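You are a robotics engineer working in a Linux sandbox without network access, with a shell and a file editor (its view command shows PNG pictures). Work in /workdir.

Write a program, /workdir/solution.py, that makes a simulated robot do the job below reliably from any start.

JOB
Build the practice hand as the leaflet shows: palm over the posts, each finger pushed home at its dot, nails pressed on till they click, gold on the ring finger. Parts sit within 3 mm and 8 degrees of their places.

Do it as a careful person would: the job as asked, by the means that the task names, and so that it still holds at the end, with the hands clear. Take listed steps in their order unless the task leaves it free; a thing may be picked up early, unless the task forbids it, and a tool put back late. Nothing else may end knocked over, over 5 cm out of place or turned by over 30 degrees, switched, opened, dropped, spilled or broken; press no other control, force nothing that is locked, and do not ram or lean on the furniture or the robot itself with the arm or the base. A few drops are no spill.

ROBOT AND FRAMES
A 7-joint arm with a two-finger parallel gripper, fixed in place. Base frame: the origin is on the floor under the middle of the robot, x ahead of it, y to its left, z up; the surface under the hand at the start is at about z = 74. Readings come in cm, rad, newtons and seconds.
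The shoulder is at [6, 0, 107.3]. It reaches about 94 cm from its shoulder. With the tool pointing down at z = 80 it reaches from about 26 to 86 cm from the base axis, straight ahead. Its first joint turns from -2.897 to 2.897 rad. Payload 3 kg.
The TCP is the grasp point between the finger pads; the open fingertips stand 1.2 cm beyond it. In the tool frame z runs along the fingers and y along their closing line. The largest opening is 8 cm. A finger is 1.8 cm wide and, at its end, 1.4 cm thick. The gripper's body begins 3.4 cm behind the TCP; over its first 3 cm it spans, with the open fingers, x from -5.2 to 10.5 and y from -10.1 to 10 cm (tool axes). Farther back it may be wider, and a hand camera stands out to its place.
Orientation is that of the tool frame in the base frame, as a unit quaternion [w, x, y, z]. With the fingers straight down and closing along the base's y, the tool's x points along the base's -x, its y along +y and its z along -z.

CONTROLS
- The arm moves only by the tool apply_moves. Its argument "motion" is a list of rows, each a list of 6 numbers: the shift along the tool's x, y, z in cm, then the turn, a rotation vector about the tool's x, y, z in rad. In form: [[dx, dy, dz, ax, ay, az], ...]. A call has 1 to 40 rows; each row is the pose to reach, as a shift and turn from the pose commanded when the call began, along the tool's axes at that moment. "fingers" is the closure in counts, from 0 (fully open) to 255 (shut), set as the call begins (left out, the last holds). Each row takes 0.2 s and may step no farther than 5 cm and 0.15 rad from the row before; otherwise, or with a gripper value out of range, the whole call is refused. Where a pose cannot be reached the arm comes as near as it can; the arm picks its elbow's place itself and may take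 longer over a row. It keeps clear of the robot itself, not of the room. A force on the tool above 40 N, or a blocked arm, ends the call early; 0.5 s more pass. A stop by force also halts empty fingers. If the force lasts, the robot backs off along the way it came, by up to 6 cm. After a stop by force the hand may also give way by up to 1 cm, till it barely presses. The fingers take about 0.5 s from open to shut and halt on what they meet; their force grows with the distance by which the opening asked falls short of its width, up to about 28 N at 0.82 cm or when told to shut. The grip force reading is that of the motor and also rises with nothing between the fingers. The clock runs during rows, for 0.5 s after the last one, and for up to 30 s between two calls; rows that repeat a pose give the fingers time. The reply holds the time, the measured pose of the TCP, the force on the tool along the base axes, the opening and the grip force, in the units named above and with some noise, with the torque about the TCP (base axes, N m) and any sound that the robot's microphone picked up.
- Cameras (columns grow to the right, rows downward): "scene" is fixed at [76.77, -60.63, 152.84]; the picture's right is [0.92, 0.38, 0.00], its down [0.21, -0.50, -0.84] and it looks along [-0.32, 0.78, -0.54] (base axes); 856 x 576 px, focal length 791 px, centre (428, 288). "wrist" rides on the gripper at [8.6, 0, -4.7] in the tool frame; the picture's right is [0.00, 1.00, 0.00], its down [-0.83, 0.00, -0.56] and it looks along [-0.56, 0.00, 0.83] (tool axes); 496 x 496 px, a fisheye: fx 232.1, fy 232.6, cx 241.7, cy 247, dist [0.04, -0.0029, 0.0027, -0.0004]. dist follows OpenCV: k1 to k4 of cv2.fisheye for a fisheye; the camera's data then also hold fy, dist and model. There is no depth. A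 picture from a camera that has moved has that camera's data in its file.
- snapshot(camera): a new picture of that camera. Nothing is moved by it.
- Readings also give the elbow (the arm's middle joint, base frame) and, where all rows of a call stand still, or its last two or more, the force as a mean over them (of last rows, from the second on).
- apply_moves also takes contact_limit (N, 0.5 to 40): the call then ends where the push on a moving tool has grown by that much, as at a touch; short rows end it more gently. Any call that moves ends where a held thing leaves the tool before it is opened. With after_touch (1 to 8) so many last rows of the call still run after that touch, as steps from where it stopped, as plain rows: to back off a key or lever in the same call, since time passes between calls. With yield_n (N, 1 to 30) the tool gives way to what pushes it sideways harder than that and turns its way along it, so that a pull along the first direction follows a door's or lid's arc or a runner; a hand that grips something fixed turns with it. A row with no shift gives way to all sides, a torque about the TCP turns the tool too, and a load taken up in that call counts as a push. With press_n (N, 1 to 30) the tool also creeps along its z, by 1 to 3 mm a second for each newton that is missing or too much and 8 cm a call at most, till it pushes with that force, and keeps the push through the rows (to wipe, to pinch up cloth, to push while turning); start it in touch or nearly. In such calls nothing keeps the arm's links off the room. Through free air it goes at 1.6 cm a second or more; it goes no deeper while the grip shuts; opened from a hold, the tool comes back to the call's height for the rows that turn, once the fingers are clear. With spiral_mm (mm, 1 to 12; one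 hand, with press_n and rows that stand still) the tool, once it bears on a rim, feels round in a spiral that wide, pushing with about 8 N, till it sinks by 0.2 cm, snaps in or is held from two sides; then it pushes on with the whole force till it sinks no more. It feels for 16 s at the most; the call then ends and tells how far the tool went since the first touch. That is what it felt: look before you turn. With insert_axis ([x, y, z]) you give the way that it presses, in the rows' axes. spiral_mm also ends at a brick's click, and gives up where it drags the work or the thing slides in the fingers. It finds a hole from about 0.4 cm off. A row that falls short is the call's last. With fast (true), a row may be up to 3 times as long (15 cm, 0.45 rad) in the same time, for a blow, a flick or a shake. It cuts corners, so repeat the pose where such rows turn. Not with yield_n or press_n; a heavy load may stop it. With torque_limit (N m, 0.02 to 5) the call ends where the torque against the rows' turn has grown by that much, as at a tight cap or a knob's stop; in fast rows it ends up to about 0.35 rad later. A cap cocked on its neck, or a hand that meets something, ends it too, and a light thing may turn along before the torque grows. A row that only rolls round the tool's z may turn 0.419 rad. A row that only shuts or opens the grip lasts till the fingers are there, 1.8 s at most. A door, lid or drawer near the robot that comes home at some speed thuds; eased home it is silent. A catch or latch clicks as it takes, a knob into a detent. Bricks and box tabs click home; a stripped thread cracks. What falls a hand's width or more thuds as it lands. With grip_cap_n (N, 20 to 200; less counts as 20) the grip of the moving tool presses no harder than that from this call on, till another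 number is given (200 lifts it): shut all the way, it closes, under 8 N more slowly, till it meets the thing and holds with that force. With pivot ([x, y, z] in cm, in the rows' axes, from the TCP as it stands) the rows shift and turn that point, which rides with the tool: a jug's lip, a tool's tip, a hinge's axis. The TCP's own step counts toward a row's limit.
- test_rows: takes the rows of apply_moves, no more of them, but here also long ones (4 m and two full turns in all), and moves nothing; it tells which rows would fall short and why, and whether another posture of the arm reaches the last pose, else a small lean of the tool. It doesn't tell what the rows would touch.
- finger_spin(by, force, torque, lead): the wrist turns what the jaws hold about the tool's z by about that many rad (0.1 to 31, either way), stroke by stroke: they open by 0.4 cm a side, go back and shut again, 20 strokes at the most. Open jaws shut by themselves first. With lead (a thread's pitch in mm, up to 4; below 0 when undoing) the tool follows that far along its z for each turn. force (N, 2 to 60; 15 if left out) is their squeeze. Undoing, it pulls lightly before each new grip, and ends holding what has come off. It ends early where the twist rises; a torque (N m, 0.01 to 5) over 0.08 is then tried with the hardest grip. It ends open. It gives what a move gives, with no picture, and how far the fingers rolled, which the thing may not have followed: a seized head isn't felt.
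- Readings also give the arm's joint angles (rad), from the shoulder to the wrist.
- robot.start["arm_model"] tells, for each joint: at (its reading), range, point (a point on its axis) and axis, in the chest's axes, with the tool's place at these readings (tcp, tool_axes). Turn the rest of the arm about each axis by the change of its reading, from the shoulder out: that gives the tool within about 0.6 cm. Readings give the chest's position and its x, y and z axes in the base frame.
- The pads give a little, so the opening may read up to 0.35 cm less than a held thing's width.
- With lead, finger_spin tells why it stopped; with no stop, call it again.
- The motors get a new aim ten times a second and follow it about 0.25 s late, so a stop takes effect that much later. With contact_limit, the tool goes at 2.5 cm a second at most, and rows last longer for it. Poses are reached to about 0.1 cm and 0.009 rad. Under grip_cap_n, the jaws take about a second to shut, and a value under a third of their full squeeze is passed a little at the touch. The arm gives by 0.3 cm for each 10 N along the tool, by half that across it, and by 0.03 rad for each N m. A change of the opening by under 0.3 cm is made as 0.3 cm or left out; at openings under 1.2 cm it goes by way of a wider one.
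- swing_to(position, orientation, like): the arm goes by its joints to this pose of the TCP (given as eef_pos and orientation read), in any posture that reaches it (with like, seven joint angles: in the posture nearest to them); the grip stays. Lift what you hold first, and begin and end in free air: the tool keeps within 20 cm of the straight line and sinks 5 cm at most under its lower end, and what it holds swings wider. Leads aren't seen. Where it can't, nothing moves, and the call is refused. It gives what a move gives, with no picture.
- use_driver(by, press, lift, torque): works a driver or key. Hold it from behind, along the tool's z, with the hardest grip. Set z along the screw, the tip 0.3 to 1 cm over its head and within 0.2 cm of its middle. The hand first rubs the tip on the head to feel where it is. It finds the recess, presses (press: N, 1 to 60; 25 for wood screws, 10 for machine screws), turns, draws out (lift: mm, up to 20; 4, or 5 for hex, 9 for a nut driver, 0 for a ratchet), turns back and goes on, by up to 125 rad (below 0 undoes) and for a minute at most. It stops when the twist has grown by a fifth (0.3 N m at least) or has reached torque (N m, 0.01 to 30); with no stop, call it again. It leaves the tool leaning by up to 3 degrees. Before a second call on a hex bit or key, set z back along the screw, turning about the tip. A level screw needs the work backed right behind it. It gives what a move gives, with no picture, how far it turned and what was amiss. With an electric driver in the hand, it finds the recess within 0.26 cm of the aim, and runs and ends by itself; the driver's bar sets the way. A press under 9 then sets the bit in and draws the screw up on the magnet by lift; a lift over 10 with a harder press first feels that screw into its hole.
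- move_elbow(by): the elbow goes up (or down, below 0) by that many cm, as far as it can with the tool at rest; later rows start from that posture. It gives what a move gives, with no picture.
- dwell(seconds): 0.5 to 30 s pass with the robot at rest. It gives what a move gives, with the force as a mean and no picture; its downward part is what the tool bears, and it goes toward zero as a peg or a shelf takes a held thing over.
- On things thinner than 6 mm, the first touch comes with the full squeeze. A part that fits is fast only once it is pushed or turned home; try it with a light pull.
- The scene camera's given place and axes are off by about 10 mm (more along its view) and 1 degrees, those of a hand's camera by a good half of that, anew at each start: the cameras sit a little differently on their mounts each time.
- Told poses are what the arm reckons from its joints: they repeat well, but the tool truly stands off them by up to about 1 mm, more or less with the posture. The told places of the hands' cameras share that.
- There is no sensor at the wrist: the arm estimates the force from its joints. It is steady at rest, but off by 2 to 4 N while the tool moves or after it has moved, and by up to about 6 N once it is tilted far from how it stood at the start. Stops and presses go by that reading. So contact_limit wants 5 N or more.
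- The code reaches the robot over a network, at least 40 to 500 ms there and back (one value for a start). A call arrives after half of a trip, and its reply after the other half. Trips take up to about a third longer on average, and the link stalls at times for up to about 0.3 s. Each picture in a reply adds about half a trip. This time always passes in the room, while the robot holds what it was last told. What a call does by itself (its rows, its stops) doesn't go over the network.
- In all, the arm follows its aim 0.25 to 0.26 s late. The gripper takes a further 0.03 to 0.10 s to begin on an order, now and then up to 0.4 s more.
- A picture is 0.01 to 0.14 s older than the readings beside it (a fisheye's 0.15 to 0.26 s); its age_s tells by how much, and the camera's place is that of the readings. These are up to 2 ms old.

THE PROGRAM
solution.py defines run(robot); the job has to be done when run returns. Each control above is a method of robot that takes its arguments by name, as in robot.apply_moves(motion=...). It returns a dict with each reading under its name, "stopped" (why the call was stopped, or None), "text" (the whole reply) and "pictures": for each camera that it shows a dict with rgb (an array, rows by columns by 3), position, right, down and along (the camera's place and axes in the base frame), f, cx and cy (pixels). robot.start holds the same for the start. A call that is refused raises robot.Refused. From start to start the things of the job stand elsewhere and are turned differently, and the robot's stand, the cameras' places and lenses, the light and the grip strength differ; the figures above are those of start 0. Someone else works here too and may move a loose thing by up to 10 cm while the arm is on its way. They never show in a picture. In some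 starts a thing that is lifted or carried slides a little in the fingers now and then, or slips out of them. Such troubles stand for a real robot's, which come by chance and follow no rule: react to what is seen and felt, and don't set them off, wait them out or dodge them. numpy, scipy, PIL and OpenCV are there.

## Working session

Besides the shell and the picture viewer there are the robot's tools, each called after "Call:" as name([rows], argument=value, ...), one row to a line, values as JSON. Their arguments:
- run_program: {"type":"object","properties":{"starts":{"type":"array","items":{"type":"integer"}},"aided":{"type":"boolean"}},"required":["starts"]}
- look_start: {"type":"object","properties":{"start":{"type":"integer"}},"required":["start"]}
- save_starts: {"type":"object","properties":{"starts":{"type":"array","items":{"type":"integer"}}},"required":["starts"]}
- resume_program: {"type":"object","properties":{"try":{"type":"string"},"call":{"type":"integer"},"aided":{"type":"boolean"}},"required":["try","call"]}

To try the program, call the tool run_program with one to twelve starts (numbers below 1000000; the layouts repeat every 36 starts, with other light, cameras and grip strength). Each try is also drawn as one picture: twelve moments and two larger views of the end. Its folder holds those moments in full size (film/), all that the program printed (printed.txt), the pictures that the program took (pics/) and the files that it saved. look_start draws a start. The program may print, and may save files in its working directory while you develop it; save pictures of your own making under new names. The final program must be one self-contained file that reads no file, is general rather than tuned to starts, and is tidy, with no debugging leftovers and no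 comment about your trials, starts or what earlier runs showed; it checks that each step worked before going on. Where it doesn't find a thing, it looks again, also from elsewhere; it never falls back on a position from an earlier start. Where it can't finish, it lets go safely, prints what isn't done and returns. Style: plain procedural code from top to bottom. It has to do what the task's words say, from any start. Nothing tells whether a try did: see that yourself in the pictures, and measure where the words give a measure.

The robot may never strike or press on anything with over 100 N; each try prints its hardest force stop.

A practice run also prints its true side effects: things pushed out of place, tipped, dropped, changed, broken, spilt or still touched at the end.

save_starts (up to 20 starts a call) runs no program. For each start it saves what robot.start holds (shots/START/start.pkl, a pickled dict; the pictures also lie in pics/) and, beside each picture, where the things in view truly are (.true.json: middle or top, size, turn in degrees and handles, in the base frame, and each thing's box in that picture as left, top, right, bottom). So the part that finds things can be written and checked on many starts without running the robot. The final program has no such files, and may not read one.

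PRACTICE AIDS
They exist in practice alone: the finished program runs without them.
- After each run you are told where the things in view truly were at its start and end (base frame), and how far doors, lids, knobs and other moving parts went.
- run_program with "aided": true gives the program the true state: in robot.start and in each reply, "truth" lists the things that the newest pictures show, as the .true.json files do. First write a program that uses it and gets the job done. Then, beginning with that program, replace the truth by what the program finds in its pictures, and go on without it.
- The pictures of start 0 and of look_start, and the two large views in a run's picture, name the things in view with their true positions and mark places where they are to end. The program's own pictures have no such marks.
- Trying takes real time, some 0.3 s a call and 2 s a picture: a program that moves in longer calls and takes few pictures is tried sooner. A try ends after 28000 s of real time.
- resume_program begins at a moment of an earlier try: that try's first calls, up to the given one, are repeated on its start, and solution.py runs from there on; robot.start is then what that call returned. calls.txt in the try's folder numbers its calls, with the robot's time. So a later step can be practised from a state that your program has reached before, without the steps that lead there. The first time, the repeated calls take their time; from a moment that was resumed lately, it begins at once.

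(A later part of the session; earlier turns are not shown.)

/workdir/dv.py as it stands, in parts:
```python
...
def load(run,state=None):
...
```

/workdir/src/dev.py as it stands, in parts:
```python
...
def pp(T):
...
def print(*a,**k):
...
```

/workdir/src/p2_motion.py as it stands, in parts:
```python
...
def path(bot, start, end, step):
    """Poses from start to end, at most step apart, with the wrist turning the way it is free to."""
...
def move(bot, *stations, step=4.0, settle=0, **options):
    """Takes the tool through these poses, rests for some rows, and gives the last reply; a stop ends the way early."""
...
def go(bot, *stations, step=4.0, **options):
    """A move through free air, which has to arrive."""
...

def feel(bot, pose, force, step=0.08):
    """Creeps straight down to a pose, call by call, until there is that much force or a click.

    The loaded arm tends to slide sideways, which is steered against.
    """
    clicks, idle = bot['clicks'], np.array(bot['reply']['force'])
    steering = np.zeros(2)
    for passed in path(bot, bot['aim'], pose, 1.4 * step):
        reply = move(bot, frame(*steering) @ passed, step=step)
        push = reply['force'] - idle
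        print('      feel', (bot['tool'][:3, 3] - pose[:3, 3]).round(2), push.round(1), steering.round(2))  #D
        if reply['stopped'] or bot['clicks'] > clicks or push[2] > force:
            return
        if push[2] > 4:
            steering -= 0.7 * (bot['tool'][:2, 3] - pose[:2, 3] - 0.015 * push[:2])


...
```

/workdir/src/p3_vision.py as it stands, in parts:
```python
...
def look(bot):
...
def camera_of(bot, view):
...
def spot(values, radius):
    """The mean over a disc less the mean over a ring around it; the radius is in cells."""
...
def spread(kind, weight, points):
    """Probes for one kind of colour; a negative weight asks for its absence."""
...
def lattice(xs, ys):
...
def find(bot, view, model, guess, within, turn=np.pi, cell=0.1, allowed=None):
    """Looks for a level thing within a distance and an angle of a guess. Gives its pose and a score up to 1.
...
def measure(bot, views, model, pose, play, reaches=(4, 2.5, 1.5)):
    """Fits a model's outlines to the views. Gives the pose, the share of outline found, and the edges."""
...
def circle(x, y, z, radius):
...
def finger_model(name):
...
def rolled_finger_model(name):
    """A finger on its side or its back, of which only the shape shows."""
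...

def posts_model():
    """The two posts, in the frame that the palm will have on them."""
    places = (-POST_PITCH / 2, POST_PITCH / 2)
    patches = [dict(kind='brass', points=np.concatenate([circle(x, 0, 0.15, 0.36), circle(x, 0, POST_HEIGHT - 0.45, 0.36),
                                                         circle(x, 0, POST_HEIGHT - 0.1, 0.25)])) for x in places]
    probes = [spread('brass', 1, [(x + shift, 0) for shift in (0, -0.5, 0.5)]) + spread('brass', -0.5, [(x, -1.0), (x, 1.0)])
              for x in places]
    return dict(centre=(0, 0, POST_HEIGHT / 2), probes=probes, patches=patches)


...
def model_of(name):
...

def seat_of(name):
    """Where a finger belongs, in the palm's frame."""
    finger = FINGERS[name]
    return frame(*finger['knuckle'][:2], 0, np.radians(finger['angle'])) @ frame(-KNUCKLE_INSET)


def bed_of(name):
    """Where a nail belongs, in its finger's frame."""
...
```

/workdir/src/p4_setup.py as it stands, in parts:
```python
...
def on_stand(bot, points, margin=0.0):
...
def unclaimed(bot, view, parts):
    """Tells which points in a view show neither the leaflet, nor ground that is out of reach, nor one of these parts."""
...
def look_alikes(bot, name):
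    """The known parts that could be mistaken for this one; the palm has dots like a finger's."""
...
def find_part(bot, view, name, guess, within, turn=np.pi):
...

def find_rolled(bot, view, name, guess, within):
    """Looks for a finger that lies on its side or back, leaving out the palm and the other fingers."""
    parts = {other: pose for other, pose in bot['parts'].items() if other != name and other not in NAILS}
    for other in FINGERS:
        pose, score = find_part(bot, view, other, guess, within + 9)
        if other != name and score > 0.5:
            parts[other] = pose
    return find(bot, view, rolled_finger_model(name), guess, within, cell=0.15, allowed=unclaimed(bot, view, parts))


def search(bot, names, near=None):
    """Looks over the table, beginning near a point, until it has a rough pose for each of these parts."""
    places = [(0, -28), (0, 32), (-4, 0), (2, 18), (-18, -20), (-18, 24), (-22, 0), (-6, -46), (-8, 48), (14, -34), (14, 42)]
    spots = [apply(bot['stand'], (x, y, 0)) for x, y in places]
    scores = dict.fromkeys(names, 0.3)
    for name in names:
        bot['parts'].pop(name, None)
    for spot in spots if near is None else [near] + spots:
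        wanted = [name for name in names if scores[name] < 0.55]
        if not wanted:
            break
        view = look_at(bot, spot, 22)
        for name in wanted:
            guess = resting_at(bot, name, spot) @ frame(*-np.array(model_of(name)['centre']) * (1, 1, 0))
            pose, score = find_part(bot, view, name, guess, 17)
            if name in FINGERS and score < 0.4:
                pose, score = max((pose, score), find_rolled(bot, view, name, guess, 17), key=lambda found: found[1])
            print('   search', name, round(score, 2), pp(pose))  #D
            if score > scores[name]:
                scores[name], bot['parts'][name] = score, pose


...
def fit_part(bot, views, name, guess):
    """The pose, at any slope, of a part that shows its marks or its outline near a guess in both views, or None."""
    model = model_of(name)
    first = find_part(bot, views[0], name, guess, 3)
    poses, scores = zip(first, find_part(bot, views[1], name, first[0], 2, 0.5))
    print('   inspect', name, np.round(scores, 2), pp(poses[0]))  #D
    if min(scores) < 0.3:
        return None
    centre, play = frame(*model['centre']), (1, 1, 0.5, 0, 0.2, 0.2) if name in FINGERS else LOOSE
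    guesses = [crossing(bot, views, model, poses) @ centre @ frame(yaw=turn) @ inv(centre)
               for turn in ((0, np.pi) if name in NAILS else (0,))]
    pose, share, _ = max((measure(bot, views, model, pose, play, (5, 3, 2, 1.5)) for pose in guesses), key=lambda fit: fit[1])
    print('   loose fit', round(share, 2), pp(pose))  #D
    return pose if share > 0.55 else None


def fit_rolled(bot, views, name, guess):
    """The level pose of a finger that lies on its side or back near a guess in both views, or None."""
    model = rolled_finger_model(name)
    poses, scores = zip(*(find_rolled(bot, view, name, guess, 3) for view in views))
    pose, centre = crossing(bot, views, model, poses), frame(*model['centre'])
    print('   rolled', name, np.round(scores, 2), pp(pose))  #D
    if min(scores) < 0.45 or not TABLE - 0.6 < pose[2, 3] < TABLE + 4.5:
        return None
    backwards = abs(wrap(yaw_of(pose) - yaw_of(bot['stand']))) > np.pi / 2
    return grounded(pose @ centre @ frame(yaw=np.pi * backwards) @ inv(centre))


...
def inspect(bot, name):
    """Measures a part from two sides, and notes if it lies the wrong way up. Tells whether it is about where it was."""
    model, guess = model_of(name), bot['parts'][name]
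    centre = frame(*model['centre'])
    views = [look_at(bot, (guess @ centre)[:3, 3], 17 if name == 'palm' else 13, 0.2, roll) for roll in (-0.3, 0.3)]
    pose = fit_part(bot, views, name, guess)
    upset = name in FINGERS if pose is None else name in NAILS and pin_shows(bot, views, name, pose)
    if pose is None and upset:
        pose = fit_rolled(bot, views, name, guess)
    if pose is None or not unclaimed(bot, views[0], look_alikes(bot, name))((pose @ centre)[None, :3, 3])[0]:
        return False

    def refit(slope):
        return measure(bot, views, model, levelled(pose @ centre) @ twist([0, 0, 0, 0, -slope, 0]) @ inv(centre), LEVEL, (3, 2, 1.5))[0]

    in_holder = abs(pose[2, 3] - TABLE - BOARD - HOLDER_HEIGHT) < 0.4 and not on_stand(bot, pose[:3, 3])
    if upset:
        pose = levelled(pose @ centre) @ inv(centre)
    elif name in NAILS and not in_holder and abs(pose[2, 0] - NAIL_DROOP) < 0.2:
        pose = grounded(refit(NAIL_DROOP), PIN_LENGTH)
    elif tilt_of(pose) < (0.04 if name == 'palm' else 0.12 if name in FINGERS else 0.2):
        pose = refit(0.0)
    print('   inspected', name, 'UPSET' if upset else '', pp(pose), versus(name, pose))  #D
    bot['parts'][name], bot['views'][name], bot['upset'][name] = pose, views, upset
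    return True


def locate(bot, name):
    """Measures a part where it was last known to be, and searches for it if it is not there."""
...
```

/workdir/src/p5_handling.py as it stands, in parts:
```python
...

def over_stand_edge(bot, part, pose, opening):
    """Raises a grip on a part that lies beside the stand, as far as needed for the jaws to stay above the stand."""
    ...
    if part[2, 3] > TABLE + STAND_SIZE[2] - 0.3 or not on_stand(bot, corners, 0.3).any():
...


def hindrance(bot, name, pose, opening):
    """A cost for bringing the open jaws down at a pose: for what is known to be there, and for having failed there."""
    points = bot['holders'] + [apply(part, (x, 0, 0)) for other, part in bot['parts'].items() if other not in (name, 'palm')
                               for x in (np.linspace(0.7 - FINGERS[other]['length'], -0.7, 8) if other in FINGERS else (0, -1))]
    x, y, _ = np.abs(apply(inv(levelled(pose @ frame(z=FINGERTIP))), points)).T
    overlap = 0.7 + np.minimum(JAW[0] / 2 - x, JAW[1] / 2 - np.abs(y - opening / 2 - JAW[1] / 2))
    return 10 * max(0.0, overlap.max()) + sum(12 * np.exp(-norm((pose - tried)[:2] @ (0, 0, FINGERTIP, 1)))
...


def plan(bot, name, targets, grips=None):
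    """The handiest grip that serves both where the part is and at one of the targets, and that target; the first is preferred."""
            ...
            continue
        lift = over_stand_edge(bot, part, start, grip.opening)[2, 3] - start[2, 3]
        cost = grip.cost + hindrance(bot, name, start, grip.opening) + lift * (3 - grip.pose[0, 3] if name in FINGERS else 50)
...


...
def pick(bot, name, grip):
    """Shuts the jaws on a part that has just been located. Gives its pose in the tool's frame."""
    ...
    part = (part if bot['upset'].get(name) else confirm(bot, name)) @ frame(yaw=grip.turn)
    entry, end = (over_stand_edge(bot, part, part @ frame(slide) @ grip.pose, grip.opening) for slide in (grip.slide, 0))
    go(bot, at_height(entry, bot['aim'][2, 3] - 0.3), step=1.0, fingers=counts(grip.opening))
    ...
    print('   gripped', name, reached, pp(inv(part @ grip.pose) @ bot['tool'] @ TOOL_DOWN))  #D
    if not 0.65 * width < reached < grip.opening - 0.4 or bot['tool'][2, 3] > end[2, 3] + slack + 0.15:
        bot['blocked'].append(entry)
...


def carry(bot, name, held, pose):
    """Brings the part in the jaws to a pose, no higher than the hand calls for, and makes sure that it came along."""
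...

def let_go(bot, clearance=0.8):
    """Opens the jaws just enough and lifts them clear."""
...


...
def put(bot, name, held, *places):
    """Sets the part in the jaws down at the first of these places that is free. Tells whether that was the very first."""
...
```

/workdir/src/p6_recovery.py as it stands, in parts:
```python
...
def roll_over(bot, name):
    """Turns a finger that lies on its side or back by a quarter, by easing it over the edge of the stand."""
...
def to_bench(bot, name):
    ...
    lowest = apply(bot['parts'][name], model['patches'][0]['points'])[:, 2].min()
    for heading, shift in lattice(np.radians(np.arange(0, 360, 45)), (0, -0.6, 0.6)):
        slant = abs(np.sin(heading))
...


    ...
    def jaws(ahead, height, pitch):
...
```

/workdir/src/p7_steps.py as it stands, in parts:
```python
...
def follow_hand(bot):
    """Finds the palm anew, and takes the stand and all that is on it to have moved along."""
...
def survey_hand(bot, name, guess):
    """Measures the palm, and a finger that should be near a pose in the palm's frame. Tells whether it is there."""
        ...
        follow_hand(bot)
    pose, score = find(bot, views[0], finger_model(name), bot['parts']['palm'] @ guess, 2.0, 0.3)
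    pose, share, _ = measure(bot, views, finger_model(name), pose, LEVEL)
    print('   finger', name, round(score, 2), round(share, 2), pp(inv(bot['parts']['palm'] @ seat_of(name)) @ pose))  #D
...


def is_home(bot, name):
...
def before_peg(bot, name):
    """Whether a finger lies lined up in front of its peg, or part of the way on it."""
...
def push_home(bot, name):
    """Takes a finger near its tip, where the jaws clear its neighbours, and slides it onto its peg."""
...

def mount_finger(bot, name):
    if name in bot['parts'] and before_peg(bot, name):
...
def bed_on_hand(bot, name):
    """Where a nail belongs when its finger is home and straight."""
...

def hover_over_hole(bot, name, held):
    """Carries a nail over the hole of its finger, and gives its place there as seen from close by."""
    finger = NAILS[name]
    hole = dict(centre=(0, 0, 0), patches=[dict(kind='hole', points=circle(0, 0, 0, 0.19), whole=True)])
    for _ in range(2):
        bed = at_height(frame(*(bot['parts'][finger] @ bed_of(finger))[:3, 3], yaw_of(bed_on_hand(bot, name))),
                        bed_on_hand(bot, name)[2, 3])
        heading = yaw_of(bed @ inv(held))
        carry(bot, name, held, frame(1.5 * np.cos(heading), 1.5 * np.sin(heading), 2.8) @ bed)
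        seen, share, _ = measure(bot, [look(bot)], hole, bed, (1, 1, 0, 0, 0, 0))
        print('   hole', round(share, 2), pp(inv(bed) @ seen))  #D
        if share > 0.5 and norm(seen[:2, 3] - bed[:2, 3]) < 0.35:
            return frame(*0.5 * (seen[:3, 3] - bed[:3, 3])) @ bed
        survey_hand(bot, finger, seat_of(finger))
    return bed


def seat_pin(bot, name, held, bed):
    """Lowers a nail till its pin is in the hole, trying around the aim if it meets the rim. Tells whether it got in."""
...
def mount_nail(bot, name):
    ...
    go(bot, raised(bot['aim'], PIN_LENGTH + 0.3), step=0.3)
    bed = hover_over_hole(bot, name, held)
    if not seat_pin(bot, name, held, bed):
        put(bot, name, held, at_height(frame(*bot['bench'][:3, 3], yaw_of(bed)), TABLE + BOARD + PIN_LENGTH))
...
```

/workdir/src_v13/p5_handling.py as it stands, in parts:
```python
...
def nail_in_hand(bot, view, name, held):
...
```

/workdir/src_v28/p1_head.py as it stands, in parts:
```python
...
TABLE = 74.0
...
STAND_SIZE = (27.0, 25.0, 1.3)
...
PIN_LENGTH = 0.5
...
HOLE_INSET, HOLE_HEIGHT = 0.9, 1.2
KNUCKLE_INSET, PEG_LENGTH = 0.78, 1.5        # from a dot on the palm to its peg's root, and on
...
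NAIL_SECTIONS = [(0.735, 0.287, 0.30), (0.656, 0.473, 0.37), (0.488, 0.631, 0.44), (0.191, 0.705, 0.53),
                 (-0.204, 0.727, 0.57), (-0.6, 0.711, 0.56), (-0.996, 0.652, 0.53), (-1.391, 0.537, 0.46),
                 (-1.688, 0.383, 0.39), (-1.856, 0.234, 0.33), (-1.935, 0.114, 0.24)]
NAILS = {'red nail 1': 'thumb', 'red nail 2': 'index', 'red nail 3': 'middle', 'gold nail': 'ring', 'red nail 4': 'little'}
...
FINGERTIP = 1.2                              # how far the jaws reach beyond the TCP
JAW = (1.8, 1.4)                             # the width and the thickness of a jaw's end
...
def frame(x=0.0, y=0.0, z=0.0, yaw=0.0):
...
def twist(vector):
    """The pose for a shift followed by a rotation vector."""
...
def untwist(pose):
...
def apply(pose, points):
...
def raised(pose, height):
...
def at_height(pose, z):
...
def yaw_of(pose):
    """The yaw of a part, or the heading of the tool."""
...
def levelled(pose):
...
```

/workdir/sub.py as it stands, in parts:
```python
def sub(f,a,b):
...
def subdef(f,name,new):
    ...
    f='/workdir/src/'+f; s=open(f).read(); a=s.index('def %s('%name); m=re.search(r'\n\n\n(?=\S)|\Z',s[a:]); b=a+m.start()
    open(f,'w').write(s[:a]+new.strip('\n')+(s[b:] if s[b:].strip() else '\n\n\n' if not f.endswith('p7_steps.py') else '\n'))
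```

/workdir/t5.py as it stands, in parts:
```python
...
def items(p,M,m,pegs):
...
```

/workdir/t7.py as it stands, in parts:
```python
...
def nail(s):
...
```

View /workdir/tmp/a.png

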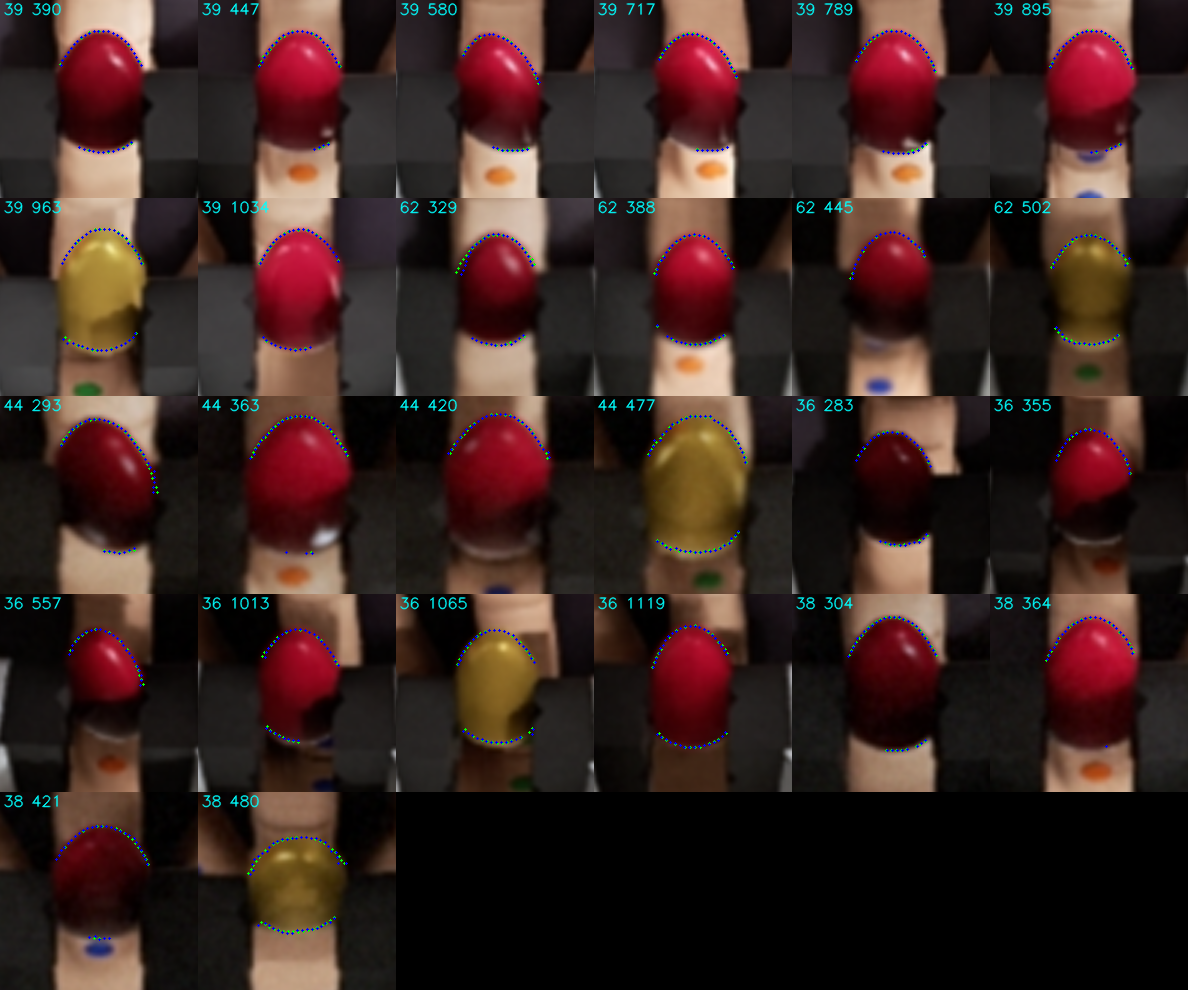

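```bash
cd /workdir && cp -r src src_v36 && python3 - <<'E'
from sub import *
# vision: a nail on its edge
sub('p3_vision.py',"def posts_model():",'''def rolled_nail_model(colour):
    """A nail on its edge, of which only a sliver shows."""
    around = lattice((-1.3, -0.6, 0.1), (-0.9, 0.9)) + [(-2.2, 0), (1.0, 0)]
    probes = [spread(colour, 1, lattice(xs, [0])) for xs in ((-0.6, -0.85, -0.35), (-1.2, -1.45), (0.0, 0.25))]
    return dict(centre=(-0.6, 0, 0.2), probes=[probes[0] + spread(colour, -1, around)] + probes[1:])


def posts_model():''')
sub('p3_vision.py',"def seat_of(name):",'''def rolled_model_of(name):
    return rolled_finger_model(name) if name in FINGERS else rolled_nail_model(name.split()[0])


def seat_of(name):''')
subdef('p4_setup.py','find_rolled','''def find_rolled(bot, view, name, guess, within):
    """Looks for a finger that lies on its side or back, or for a nail on its edge, leaving out the parts that look alike."""
    parts = look_alikes(bot, name)
    for other in FINGERS if name in FINGERS else ():
        pose, score = find_part(bot, view, other, guess, within + 9)
        if other != name and (score > 0.5 or other in bot['parts']):
            parts[other] = pose if score > 0.5 else bot['parts'][other]
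    return find(bot, view, rolled_model_of(name), guess, within, cell=0.15 if name in FINGERS else 0.1,
                allowed=unclaimed(bot, view, parts))
''')
sub('p4_setup.py',"            if name in FINGERS and score < 0.4:\n","            if score < 0.4 and names == [name] != ['palm']:\n")
sub('p4_setup.py',"""    first = find_part(bot, views[0], name, guess, 3)
    poses, scores = zip(first, find_part(bot, views[1], name, first[0], 2, 0.5))
""","""    clearest, _ = max((find_part(bot, view, name, guess, 3) for view in views), key=lambda found: found[1])
    poses, scores = zip(*(find_part(bot, view, name, clearest, 2, 0.5) for view in views))
""")
sub('p4_setup.py',"""    if min(scores) < 0.3:
        return None
    centre, play""","""    if min(scores) < 0.15 or sum(scores) < 0.7:
        return None
    centre, play""")
sub('p4_setup.py','''    """The level pose of a finger that lies on its side or back near a guess in both views, or None."""
    model = rolled_finger_model(name)''','''    """The level pose of a part that lies rolled over near a guess in both views, or None."""
    model = rolled_model_of(name)''')
sub('p4_setup.py',"    upset = name in FINGERS if pose is None else","    upset = name != 'palm' if pose is None else")

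# grips
subdef('p5_handling.py','over_stand_edge','''def spine_of(name, pose):
    """Points along the middle of a finger or a nail."""
    return apply(pose, [(x, 0, 0) for x in (np.linspace(0.7 - FINGERS[name]['length'], -0.7, 10) if name in FINGERS else (0, -1))])


def lifted_clear(bot, name, pose, opening):
    """Raises a grip as far as needed for the jaws to stay above the stand's edge, and not to catch a finger along with a nail."""
    corners = apply(pose, [(x * JAW[0] / 2, y * (opening / 2 + JAW[1]), FINGERTIP) for x, y in lattice((-1, 1), (-1, 1))])
    floors = [corners[:, 2].min()]
    if bot['parts'][name][2, 3] < TABLE + STAND_SIZE[2] - 0.3 and on_stand(bot, corners, 0.3).any():
        floors.append(TABLE + STAND_SIZE[2] + 0.05)
    for finger in FINGERS if name in NAILS else ():
        x, y, _ = np.abs(apply(inv(levelled(pose @ frame(z=FINGERTIP))), spine_of(finger, bot['parts'][finger]))).T
        if np.any((x < JAW[0] / 2 + 0.6) & (y < opening / 2 + JAW[1] + 0.6)):
            floors.append(bot['parts'][finger][2, 3] + HOLE_HEIGHT - 0.2)
    return raised(pose, max(floors) - floors[0])
''')
sub('p5_handling.py',"""    points = bot['holders'] + [apply(part, (x, 0, 0)) for other, part in bot['parts'].items() if other not in (name, 'palm')
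                               for x in (np.linspace(0.7 - FINGERS[other]['length'], -0.7, 8) if other in FINGERS else (0, -1))]
    x, y, _ = np.abs(apply(inv(levelled(pose @ frame(z=FINGERTIP))), points)).T
    overlap = 0.7 + np.minimum(""","""    points, radii = zip(*[(holder, 0.7) for holder in bot['holders']],
                        *[(point, 1.05 if other in FINGERS else 0.7) for other, part in bot['parts'].items()
                          if other not in (name, 'palm') for point in spine_of(other, part)])
    x, y, _ = np.abs(apply(inv(levelled(pose @ frame(z=FINGERTIP))), points)).T
    overlap = radii + np.minimum(""")
sub('p5_handling.py',"over_stand_edge(bot, part, start, grip.opening)","lifted_clear(bot, name, start, grip.opening)")
sub('p5_handling.py',"over_stand_edge(bot, part, part @ frame(slide) @ grip.pose, grip.opening)","lifted_clear(bot, name, part @ frame(slide) @ grip.pose, grip.opening)")
sub('p5_handling.py',"if not 0.65 * width < reached","if not 0.55 * width < reached")
sub('p5_handling.py',"def let_go(bot",'''def nail_in_hand(bot, view, name, held, may_be_rolled):
    """Measures how a nail sits in the jaws. Of a roll, only as much is counted as the tool can make up for over the hand."""
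    def fit(roll_play):
        pose, share, _ = measure(bot, [view], model, view['tool'] @ held, (0, 0.06, 0.1, roll_play, 0, 0), (5, 3, 2, 1.5))
        return untwist(inv(view['tool'] @ held) @ pose) * (share > 0.45)

    model = dict(model_of(name), centre=(0, 0, 0))
    _, across, _, roll, _, _ = fit(0.3) if may_be_rolled and abs(fit(0.3)[3]) > 0.25 else fit(0)
    print('   in hand', name, round(across, 2), round(np.degrees(roll)))  #D
    pin_end = frame(0, across + PIN_LENGTH * np.sin(roll), -PIN_LENGTH * np.cos(roll))
    return held @ pin_end @ twist([0, 0, 0, np.clip(roll, -0.28, 0.28), 0, 0]) @ frame(z=PIN_LENGTH)


def let_go(bot''')
sub('p6_recovery.py',"(0, -0.6, 0.6)):","(0, -0.6, 0.6, -0.9, 0.9)):")

# steps
sub('p7_steps.py',"    pose, score = find(bot, views[0], finger_model(name), bot['parts']['palm'] @ guess, 2.0, 0.3)\n",
"    pose, score = max((find(bot, view, finger_model(name), bot['parts']['palm'] @ guess, 2.0, 0.3) for view in views),\n                      key=lambda found: found[1])\n")
subdef('p7_steps.py','mount_finger','''def bring_to_peg(bot, name):
    """Lays a finger in front of its peg, or onto the stand if it has to be gripped anew for that."""
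    origin = bot['parts'][name]
    targets = [bot['parts']['palm'] @ seat_of(name) @ frame(-PEG_LENGTH - 1.5),
               bot['stand'] @ frame(-2.5, -8.5), bot['stand'] @ frame(-2.5, -9.5, 0, -0.4)]
    grip, target = plan(bot, name, targets)
    if not put(bot, name, pick(bot, name, grip), target, origin):
        follow_hand(bot)


def mount_finger(bot, name):
    lined_up = name in bot['parts'] and before_peg(bot, name)
    if not (lined_up and survey_hand(bot, name, inv(bot['parts']['palm']) @ bot['parts'][name]) and before_peg(bot, name)):
        locate(bot, name)
    if bot['upset'][name]:
        follow_hand(bot)
        roll_over(bot, name)
    elif not before_peg(bot, name):
        bring_to_peg(bot, name)
    elif lined_up and is_home(bot, name):
        return True
    elif lined_up:
        push_home(bot, name)
    return False
''')
subdef('p7_steps.py','hover_over_hole','''def hover_over_hole(bot, name, held):
    """Carries a nail over the hole of its finger. Gives its place there as seen from close by, and that view."""
    finger = NAILS[name]
    hole = dict(centre=(0, 0, 0), patches=[dict(kind='hole', points=circle(0, 0, 0, 0.19), whole=True)])
    for _ in range(2):
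        bed = at_height(frame(*(bot['parts'][finger] @ bed_of(finger))[:3, 3], yaw_of(bed_on_hand(bot, name))),
                        bed_on_hand(bot, name)[2, 3])
        heading = yaw_of(bed @ inv(held))
        carry(bot, name, held, frame(1.5 * np.cos(heading), 1.5 * np.sin(heading), 2.8) @ bed)
        view = dict(look(bot), opening=2 * NAIL_SECTIONS[4][1])
        seen, share, _ = measure(bot, [view], hole, bed, (1, 1, 0, 0, 0, 0))
        print('   hole', round(share, 2), pp(inv(bed) @ seen))  #D
        if share > 0.5 and norm(seen[:2, 3] - bed[:2, 3]) < 0.35:
            return frame(*0.5 * (seen[:3, 3] - bed[:3, 3])) @ bed, view
        survey_hand(bot, finger, seat_of(finger))
    return bed, view
''')
subdef('p7_steps.py','seat_pin','''def seat_pin(bot, held, bed):
    """Lowers a nail till its pin is in the hole, trying around the aim if it meets the rim. Tells whether it got in."""
    rings = [(radius * np.cos(angle), radius * np.sin(angle)) for radius, count in ((0.14, 6), (0.27, 10))
             for angle in 2 * np.pi * np.arange(count) / count]
    go(bot, raised(bed, 2.0) @ inv(held), step=0.8)
    rim = 0.0
    for x, y in [(0, 0)] + rings + [(0, 0)]:
        place = bed @ frame(x, y) @ inv(held)
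        go(bot, raised(place, PIN_LENGTH + 0.5), step=0.3)
        sink_true(bot, raised(place, PIN_LENGTH + 0.1))
        feel(bot, place, 5)
        height = bot['tool'][2, 3] - place[2, 3]
        print('   pin', round(x, 2), round(y, 2), pp(inv(bed) @ bot['tool'] @ held))  #D
        if height < max(0.28, rim - 0.33):
            return True
        rim = max(rim, height)
        go(bot, raised(place, PIN_LENGTH + 0.5), step=0.3)
    return False
''')
sub('p7_steps.py',"""    bed = hover_over_hole(bot, name, held)
    if not seat_pin(bot, name, held, bed):""","""    bed, view = hover_over_hole(bot, name, held)
    held = nail_in_hand(bot, view, name, held, tilt > 0.1)
    if not seat_pin(bot, held, bed):""")
sub('p2_motion.py',"def feel(bot,",'''def sink_true(bot, pose):
    """Goes straight down to a pose in short calls, steering out the millimetre by which the arm misses its aim."""
    for passed in path(bot, bot['aim'], pose, 0.11):
        bot['aim'] = frame(*0.7 * (bot['tool'][:2, 3] - pose[:2, 3])) @ bot['aim']
        move(bot, passed)
        print('      sink', (bot['tool'][:3, 3] - pose[:3, 3]).round(2))  #D


def feel(bot,''')
E
./build.sh && cat > t28.py <<'E'
from dv import *
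for run,st,name,ks,guess in [('036_start44',466,'red nail 4',[(550,552),(558,560)],frame(56.76,42.49,75.7,np.radians(-135.6))),('036_start62',434,'gold nail',[(522,524)],frame(33.0,31.5,76.6,np.radians(43)))]:
    bot,P,V=load(run,st); bot['parts'][name]=guess
    for pair in ks:
        views=[V(k) for k in pair]
        print(run,pair); a=fit_part(bot,views,name,guess); b=fit_rolled(bot,views,name,guess)
        for q in (a,b):
            if q is not None: print('  centre',apply(q,(-.6,0,.2)).round(2),pp(q))
    for k in sorted(P):
        if k>=(546 if '44' in run else 527) and k<(557 if '44' in run else 553):
            v=V(k); c=camera_of(bot,v); spot=c[:3,3]+c[:3,2]*(75.3-c[2,3])/c[2,2]; g=frame(*spot[:2],75.7)
            p,s=find_rolled(bot,v,name,g,17); print(k,round(s,2),apply(p,(-.6,0,.2)).round(1) if s>.1 else '')
E
python3 t28.py
```

```text
036_start44 (550, 552)
   inspect red nail 4 [0.28 0.54] (57.22 43.74 75.70 | 33.1)
   loose fit 0.57 (56.78 43.01 75.33 | -127.2 lean 34.7 -13.8)
   rolled red nail 4 [0.78 0.96] (56.45 43.31 74.67 | -139.4)
  centre [57.14 43.53 75.37] (56.78 43.01 75.33 | -127.2 lean 34.7 -13.8)
  centre [56.91 43.7  74.8 ] (57.36 44.09 74.60 | 40.6)Traceback (most recent call last):
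  File "/workdir/t28.py", line 5, in <module>
    views=[V(k) for k in pair]
           ~^^^
  File "/workdir/dv.py", line 8, in V
    p=P[k]; v=make_view(p,told_pose(p)@inv(bot['told_mount']),bot['gains']); v['opening']=op; return v
      ~^^^
KeyError: 560
```

```bash
cd /workdir && ls && ls src && wc -l src/*.py && cat build.sh && cat t28.py
```

```text
brief.sh
build.sh
dv.py
pics
runs
shots
show.py
showc.py
showl.py
solution.py
src
src_v13
src_v15
src_v28
src_v36
start0
sub.py
t1.py
t10.py
t11.py
t12.py
t13.py
t14.py
t15.py
t16.py
t17.py
t18.py
t19.py
t2.py
t20.py
t21.py
t22.py
t23.py
t24.py
t25.py
t26.py
t27.py
t28.py
t3.py
t4.py
t5.py
t6.py
t7.py
t8.py
t9.py
tmp
tools.py
vis.py
dev.py
dev_base.py
exp10.py
exp11.py
exp12.py
exp13.py
exp14.py
exp15.py
exp16.py
exp17.py
exp18.py
exp2.py
exp3.py
exp4.py
exp5.py
exp6.py
exp7.py
exp8.py
exp9.py
p1_head.py
p2_motion.py
p3_vision.py
p4_setup.py
p5_handling.py
p6_recovery.py
p7_steps.py
    74 src/dev.py
    43 src/dev_base.py
    15 src/exp10.py
    35 src/exp11.py
    36 src/exp12.py
    20 src/exp13.py
    28 src/exp14.py
     3 src/exp15.py
    12 src/exp16.py
     5 src/exp17.py
    19 src/exp18.py
    23 src/exp2.py
    33 src/exp3.py
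    22 src/exp4.py
    33 src/exp5.py
    37 src/exp6.py
    15 src/exp7.py
    36 src/exp8.py
    24 src/exp9.py
   134 src/p1_head.py
   171 src/p2_motion.py
   389 src/p3_vision.py
   278 src/p4_setup.py
   199 src/p5_handling.py
    96 src/p6_recovery.py
   304 src/p7_steps.py
  2084 total
#!/bin/bash
cd /workdir
if [ "$1" = final ]; then cat src/p[0-9]*.py | grep -v '#D$' > solution.py; else cat src/p[0-9]*.py src/dev.py "$@" > solution.py; fi
python3 -c "import solution"
from dv import *
for run,st,name,ks,guess in [('036_start44',466,'red nail 4',[(550,552),(558,560)],frame(56.76,42.49,75.7,np.radians(-135.6))),('036_start62',434,'gold nail',[(522,524)],frame(33.0,31.5,76.6,np.radians(43)))]:
    bot,P,V=load(run,st); bot['parts'][name]=guess
    for pair in ks:
        views=[V(k) for k in pair]
        print(run,pair); a=fit_part(bot,views,name,guess); b=fit_rolled(bot,views,name,guess)
        for q in (a,b):
            if q is not None: print('  centre',apply(q,(-.6,0,.2)).round(2),pp(q))
    for k in sorted(P):
        if k>=(546 if '44' in run else 527) and k<(557 if '44' in run else 553):
            v=V(k); c=camera_of(bot,v); spot=c[:3,3]+c[:3,2]*(75.3-c[2,3])/c[2,2]; g=frame(*spot[:2],75.7)
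            p,s=find_rolled(bot,v,name,g,17); print(k,round(s,2),apply(p,(-.6,0,.2)).round(1) if s>.1 else '')
```

```bash
cd /workdir && cat src/p1_head.py src/p2_motion.py
```

```text
"""Builds the practice hand: palm over the posts, fingers onto their pegs, nails into the fingertips.

Lengths are in cm, angles in rad, poses are 4 x 4 matrices. The frame of every part has z up and
x pointing from the fingertips towards the wrist. The tool's heading is the way its camera faces.
"""
from collections import Counter, namedtuple

import cv2
import numpy as np
from numpy.linalg import inv, norm
from scipy.ndimage import gaussian_filter1d
from scipy.spatial.transform import Rotation

# ---------------------------------------------------------------- the kit and the gripper

TABLE = 74.0
BOARD = 0.6                                  # thickness of the boards that the parts lie on
STAND_SIZE = (27.0, 25.0, 1.3)
POSTS_ON_STAND = (8.1, 1.18)                 # the point midway between the posts
POST_PITCH, POST_HEIGHT = 3.69, 3.2
CUFF = (6.1, 5.2, 2.7)                       # the palm's frame lies under the middle of its cuff
PALM_HEIGHT = 2.3                            # without the cuff
HOLDER_HEIGHT = 1.4                          # of the tubes that the nails wait in
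PIN_LENGTH = 0.5

# In the leaflet's order: length, width, the dot on the palm, the peg's direction, the dot's hue
# against skin (as an angle in the plane of log red/green and log green/blue).
FINGERS = {
    'ring': dict(length=7.56, width=1.7, knuckle=(-10.09, 1.11, 2.09), angle=-7.5, hue=152),
    'middle': dict(length=8.27, width=1.7, knuckle=(-10.38, -0.94, 2.09), angle=7.5, hue=237),
    'little': dict(length=5.97, width=1.6, knuckle=(-9.14, 2.99, 2.08), angle=-23.0, hue=96),
    'index': dict(length=7.08, width=1.7, knuckle=(-9.81, -2.91, 2.08), angle=22.5, hue=54),
    'thumb': dict(length=5.37, width=1.9, knuckle=(-6.32, -4.61, 2.19), angle=59.5, hue=298),
}
DOT_INSET, DOT_HEIGHT = 0.7, 1.6             # a finger's frame lies under its socket end
HOLE_INSET, HOLE_HEIGHT = 0.9, 1.2
KNUCKLE_INSET, PEG_LENGTH = 0.78, 1.5        # from a dot on the palm to its peg's root, and on

# Cross-sections of a nail, whose frame lies at the top of its pin: x, half width, height.
NAIL_SECTIONS = [(0.735, 0.287, 0.30), (0.656, 0.473, 0.37), (0.488, 0.631, 0.44), (0.191, 0.705, 0.53),
                 (-0.204, 0.727, 0.57), (-0.6, 0.711, 0.56), (-0.996, 0.652, 0.53), (-1.391, 0.537, 0.46),
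                 (-1.688, 0.383, 0.39), (-1.856, 0.234, 0.33), (-1.935, 0.114, 0.24)]
NAILS = {'red nail 1': 'thumb', 'red nail 2': 'index', 'red nail 3': 'middle', 'gold nail': 'ring', 'red nail 4': 'little'}

NAIL_PROUD = 0.2                             # how high a nail rests in its hole before it clicks
NAIL_DROOP = 0.245                           # the slope of a loose nail, which rests on its pin and its point

# The room kept free for the leaflet, in the stand's frame: its foot, its lean, its two ends.
LEAFLET_FOOT, LEAFLET_LEAN, LEAFLET_ENDS = 14.0, 0.5, (-21.0, 32.0)

FULL_OPENING = 8.0
FINGERTIP = 1.2                              # how far the jaws reach beyond the TCP
JAW = (1.8, 1.4)                             # the width and the thickness of a jaw's end
GRIPPER = np.array([(x, y, -3.4) for x in (-5.2, 5.2) for y in (-10.1, -5, 0, 5, 10.1)]
                   + [(10.5, -2.5, -3.4), (10.5, 2.5, -3.4), (0, -2.5, FINGERTIP), (0, 2.5, FINGERTIP)])
TOOL_DOWN = np.diag([-1.0, 1.0, -1.0, 1.0])
WRIST_RANGE = np.radians((-108, 198))        # of the tool's heading against its bearing
TRAVEL_HEIGHT = TABLE + 7.6                  # of the TCP; what it holds then clears the posts

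# The tool in a part's frame, the jaws' opening, how unhandy the grip is, by how much the shutting
# jaws turn the part, and how far along the part they come down before they slide into place.
Grip = namedtuple('Grip', 'pose opening cost turn slide', defaults=(0.0, 0.0, 0.0))


class Trouble(Exception):
    """A step did not work out."""


class Lost(Trouble):
    """A part was searched for everywhere in vain."""


# ---------------------------------------------------------------- poses

def frame(x=0.0, y=0.0, z=0.0, yaw=0.0):
    return twist([x, y, z, 0.0, 0.0, yaw])


def twist(vector):
    """The pose for a shift followed by a rotation vector."""
    pose = np.eye(4)
    pose[:3, :3] = cv2.Rodrigues(np.array(vector[3:6], float))[0]
    pose[:3, 3] = vector[:3]
    return pose


def untwist(pose):
    return np.r_[pose[:3, 3], Rotation.from_matrix(pose[:3, :3]).as_rotvec()]


def apply(pose, points):
    return np.asarray(points, float) @ pose[:3, :3].T + pose[:3, 3]


def raised(pose, height):
    return frame(z=height) @ pose


def at_height(pose, z):
    return raised(pose, z - pose[2, 3])


def wrap(angle):
    return (angle + np.pi) % (2 * np.pi) - np.pi


def yaw_of(pose):
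    """The yaw of a part, or the heading of the tool."""
    return np.arctan2(-pose[0, 1], pose[1, 1])


def levelled(pose):
    return frame(*pose[:3, 3], yaw_of(pose))


def tilt_of(pose):
    return np.arccos(np.clip(pose[2, 2], -1, 1))


def offset(pose, place):
    """How far a pose is from a place: along it, across it, above it, and the turn."""
    return np.r_[(inv(place) @ pose)[:3, 3], yaw_of(inv(place) @ pose)]


def tool_at(point, heading, pitch=0.0, roll=0.0):
    """The tool at a point, fingers down; pitch swings the fingertips forward."""
    return frame(*point, heading) @ twist([0, 0, 0, 0, -pitch, 0]) @ twist([0, 0, 0, roll, 0, 0]) @ TOOL_DOWN


def tips_at(point, heading, pitch=0.0, roll=0.0):
    """The same, with the ends of the jaws at the point."""
    return tool_at(point, heading, pitch, roll) @ frame(z=-FINGERTIP)


# ---------------------------------------------------------------- moving

def take_readings(bot, reply):
    w, x, y, z = reply['orientation']
    bot['tool'] = twist(np.r_[reply['eef_pos'], Rotation.from_quat([x, y, z, w]).as_rotvec()])
    bot['reply'] = reply
    bot['clicks'] += any(word in str(reply.get('heard')) for word in ('snap', 'click'))
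    return reply


def send(bot, poses, **options):
    """One call of the arm, which keeps track of the commanded pose that the next rows start from."""
    rows = [untwist(inv(bot['aim']) @ pose).tolist() for pose in poses]
    reply = take_readings(bot, bot['robot'].apply_moves(motion=rows, **options))
    off = untwist(inv(poses[-1]) @ bot['tool'])
    if not reply['stopped'] and norm(reply['force']) < 12 and (norm(off[:3]) > 1.0 or norm(off[3:]) > 0.05):
        reply['stopped'] = 'out of reach'
    bot['aim'] = bot['tool'] if reply['stopped'] else poses[-1]
    return reply


def bearing(bot, point):
    """The direction from the shoulder to a point."""
    return np.arctan2(point[1] - bot['shoulder'][1], point[0] - bot['shoulder'][0])


def wrist_turn(bot, pose):
    """The tool's heading against its bearing, cut in the gap that the last joint cannot cross."""
    return wrap(yaw_of(pose) - bearing(bot, pose[:3, 3]) - np.pi / 4) + np.pi / 4


def spare_reach(bot, pose):
    """How much farther the arm could stretch with the tool at this pose."""
    axis = pose[:3, 2]
    offset = pose[:3, 3] - bot['hand_length'] * axis - bot['shoulder']
    along = offset @ axis
    return bot['arm_length'] - np.hypot(along, norm(offset - along * axis) - bot['wrist_offset'])


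def room_to_leaflet(bot, pose):
    """The gap between the gripper and the room that is kept for the leaflet."""
    if 'stand' not in bot:
        return np.inf
    x, y, z = apply(inv(bot['stand']) @ pose, GRIPPER).T
    in_front = LEAFLET_FOOT + LEAFLET_LEAN * (z + STAND_SIZE[2]) - x
    return np.max([in_front, LEAFLET_ENDS[0] - y, y - LEAFLET_ENDS[1]], axis=0).min()


def usable(bot, pose):
    return (spare_reach(bot, pose) > 0.7 and WRIST_RANGE[0] < wrist_turn(bot, pose) < WRIST_RANGE[1]
            and norm(pose[:2, 3]) > 30 and room_to_leaflet(bot, pose) > 0.3)


def path(bot, start, end, step):
    """Poses from start to end, at most step apart, with the wrist turning the way it is free to."""
    headings = [bearing(bot, pose[:3, 3]) + wrist_turn(bot, pose) for pose in (start, end)]
    turn = headings[1] - headings[0]
    if norm(end[:3, 3] - start[:3, 3]) < 5 and abs(wrap(turn)) < 0.3:
        turn = wrap(turn)
    lean = inv(levelled(start)) @ start
    more_lean = untwist(inv(lean) @ inv(levelled(end)) @ end)
    shift = end[:3, 3] - start[:3, 3]
    count = int(max(norm(shift) / step, (abs(turn) + norm(more_lean[3:])) / 0.13)) + 1
    return [frame(*(start[:3, 3] + part * shift), headings[0] + part * turn) @ lean @ twist(part * more_lean)
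            for part in np.arange(1, count + 1) / count]


def move(bot, *stations, step=4.0, settle=0, **options):
    """Takes the tool through these poses, rests for some rows, and gives the last reply; a stop ends the way early."""
    poses = [bot['aim']]
    for station in stations:
        if len(poses) == 1 or not np.allclose(station, poses[-1], atol=1e-3):
            poses += path(bot, poses[-1], station, step) + [station]
    poses = poses[1:] + poses[-1:] * settle
    while True:
        turns = [norm(untwist(inv(bot['aim']) @ pose)[3:]) for pose in poses[:39]]
        count = 1 + np.argmax(np.r_[turns, np.pi] > 2.7)
        reply, poses = send(bot, poses[:count], **options), poses[count:]
        if reply['stopped'] or not poses:
            return reply


def go(bot, *stations, step=4.0, **options):
    """A move through free air, which has to arrive."""
    reply = move(bot, *stations, step=step, **options)
    if reply['stopped']:
        raise Trouble('the arm did not get where it was sent (%s)' % reply['stopped'])
    bot['aim'] = frame(*0.25 * (bot['tool'][:3, 3] - bot['aim'][:3, 3])) @ bot['aim']


def drawn_in(bot, pose, distance):
    """A pose that is shifted towards the robot, though not too close to it."""
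    inward = bot['shoulder'][:2] - pose[:2, 3]
    return frame(*inward / norm(inward) * np.clip(norm(inward) - 34, 0, distance)) @ pose


def travel(bot, pose, step=4.0, height=TRAVEL_HEIGHT, **options):
    """Up, across and down to a pose; nearer to the robot where the leaflet or the arm's reach calls for it."""
    here = bot['aim']
    if norm(pose[:2, 3] - here[:2, 3]) < 1 and abs(wrap(yaw_of(pose) - yaw_of(here))) < 0.1:
        return go(bot, pose, step=min(step, 1.5), settle=3, **options)
    first, last = (at_height(end, max(end[2, 3], height)) for end in (here, pose))
    for distance in range(0, 19, 3):
        detour = [drawn_in(bot, end, distance) for end in (first, last)]
        if all(room_to_leaflet(bot, passed) > 0.3 and spare_reach(bot, passed) > 0.7 for passed in path(bot, *detour, 2.0)):
            break
    stations = [first, *detour, last, pose]
    before = [station for station in [here] + stations if not np.allclose(station, pose, atol=1e-3)][-1]
    braking = path(bot, before, pose, 0.8)[-2:]
    return go(bot, *[station for station in stations if not np.allclose(station, pose, atol=1e-3)], *braking,
              step=step, settle=3, **options)


def sink_true(bot, pose):
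    """Goes straight down to a pose in short calls, steering out the millimetre by which the arm misses its aim."""
    for passed in path(bot, bot['aim'], pose, 0.11):
        bot['aim'] = frame(*0.7 * (bot['tool'][:2, 3] - pose[:2, 3])) @ bot['aim']
        move(bot, passed)
        print('      sink', (bot['tool'][:3, 3] - pose[:3, 3]).round(2))  #D


def feel(bot, pose, force, step=0.08):
    """Creeps straight down to a pose, call by call, until there is that much force or a click.

    The loaded arm tends to slide sideways, which is steered against.
    """
    clicks, idle = bot['clicks'], np.array(bot['reply']['force'])
    steering = np.zeros(2)
    for passed in path(bot, bot['aim'], pose, 1.4 * step):
        reply = move(bot, frame(*steering) @ passed, step=step)
        push = reply['force'] - idle
        print('      feel', (bot['tool'][:3, 3] - pose[:3, 3]).round(2), push.round(1), steering.round(2))  #D
        if reply['stopped'] or bot['clicks'] > clicks or push[2] > force:
            return
        if push[2] > 4:
            steering -= 0.7 * (bot['tool'][:2, 3] - pose[:2, 3] - 0.015 * push[:2])


def nudge(bot, pose, force, step):
    """A slow move that ends at a touch. Gives how far the tool stays short of the pose."""
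    way = pose[:3, 3] - bot['aim'][:3, 3]
    way /= norm(way) + 1e-9
    for _ in range(3):
        start = bot['tool'][:3, 3]
        reply = move(bot, pose, step=step, contact_limit=force)
        gone, left = (bot['tool'][:3, 3] - start) @ way, (pose[:3, 3] - bot['tool'][:3, 3]) @ way
        if 'was asked' not in str(reply['stopped']) or gone < 0.1 or left < 0.25:
            break
    return left


def lift_elbow(bot):
    """Brings the elbow back up if it has sagged to one side."""
    wrist = bot['tool'][:3, 3] - bot['hand_length'] * bot['tool'][:3, 2]
    ahead = frame(*bot['shoulder'], bearing(bot, wrist))
    print('   elbow', apply(inv(ahead), bot['reply']['elbow']).round(0), np.round(bot['reply']['joint angles'], 1))  #D
    if abs(apply(inv(ahead), bot['reply']['elbow'])[1]) > 12:
        take_readings(bot, bot['robot'].move_elbow(by=30))
        bot['aim'] = bot['tool']
        print('   lifted', apply(inv(ahead), bot['reply']['elbow']).round(0), np.round(bot['reply']['joint angles'], 1), bot['reply']['stopped'])  #D


def counts(opening):
    return float(255 * (1 - np.clip(opening / FULL_OPENING, 0, 1)))


def set_jaws(bot, opening):
    """Drives the jaws to an opening and gives the width that they reach."""
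    return send(bot, [bot['aim']] * 2, fingers=counts(opening))['width']
```

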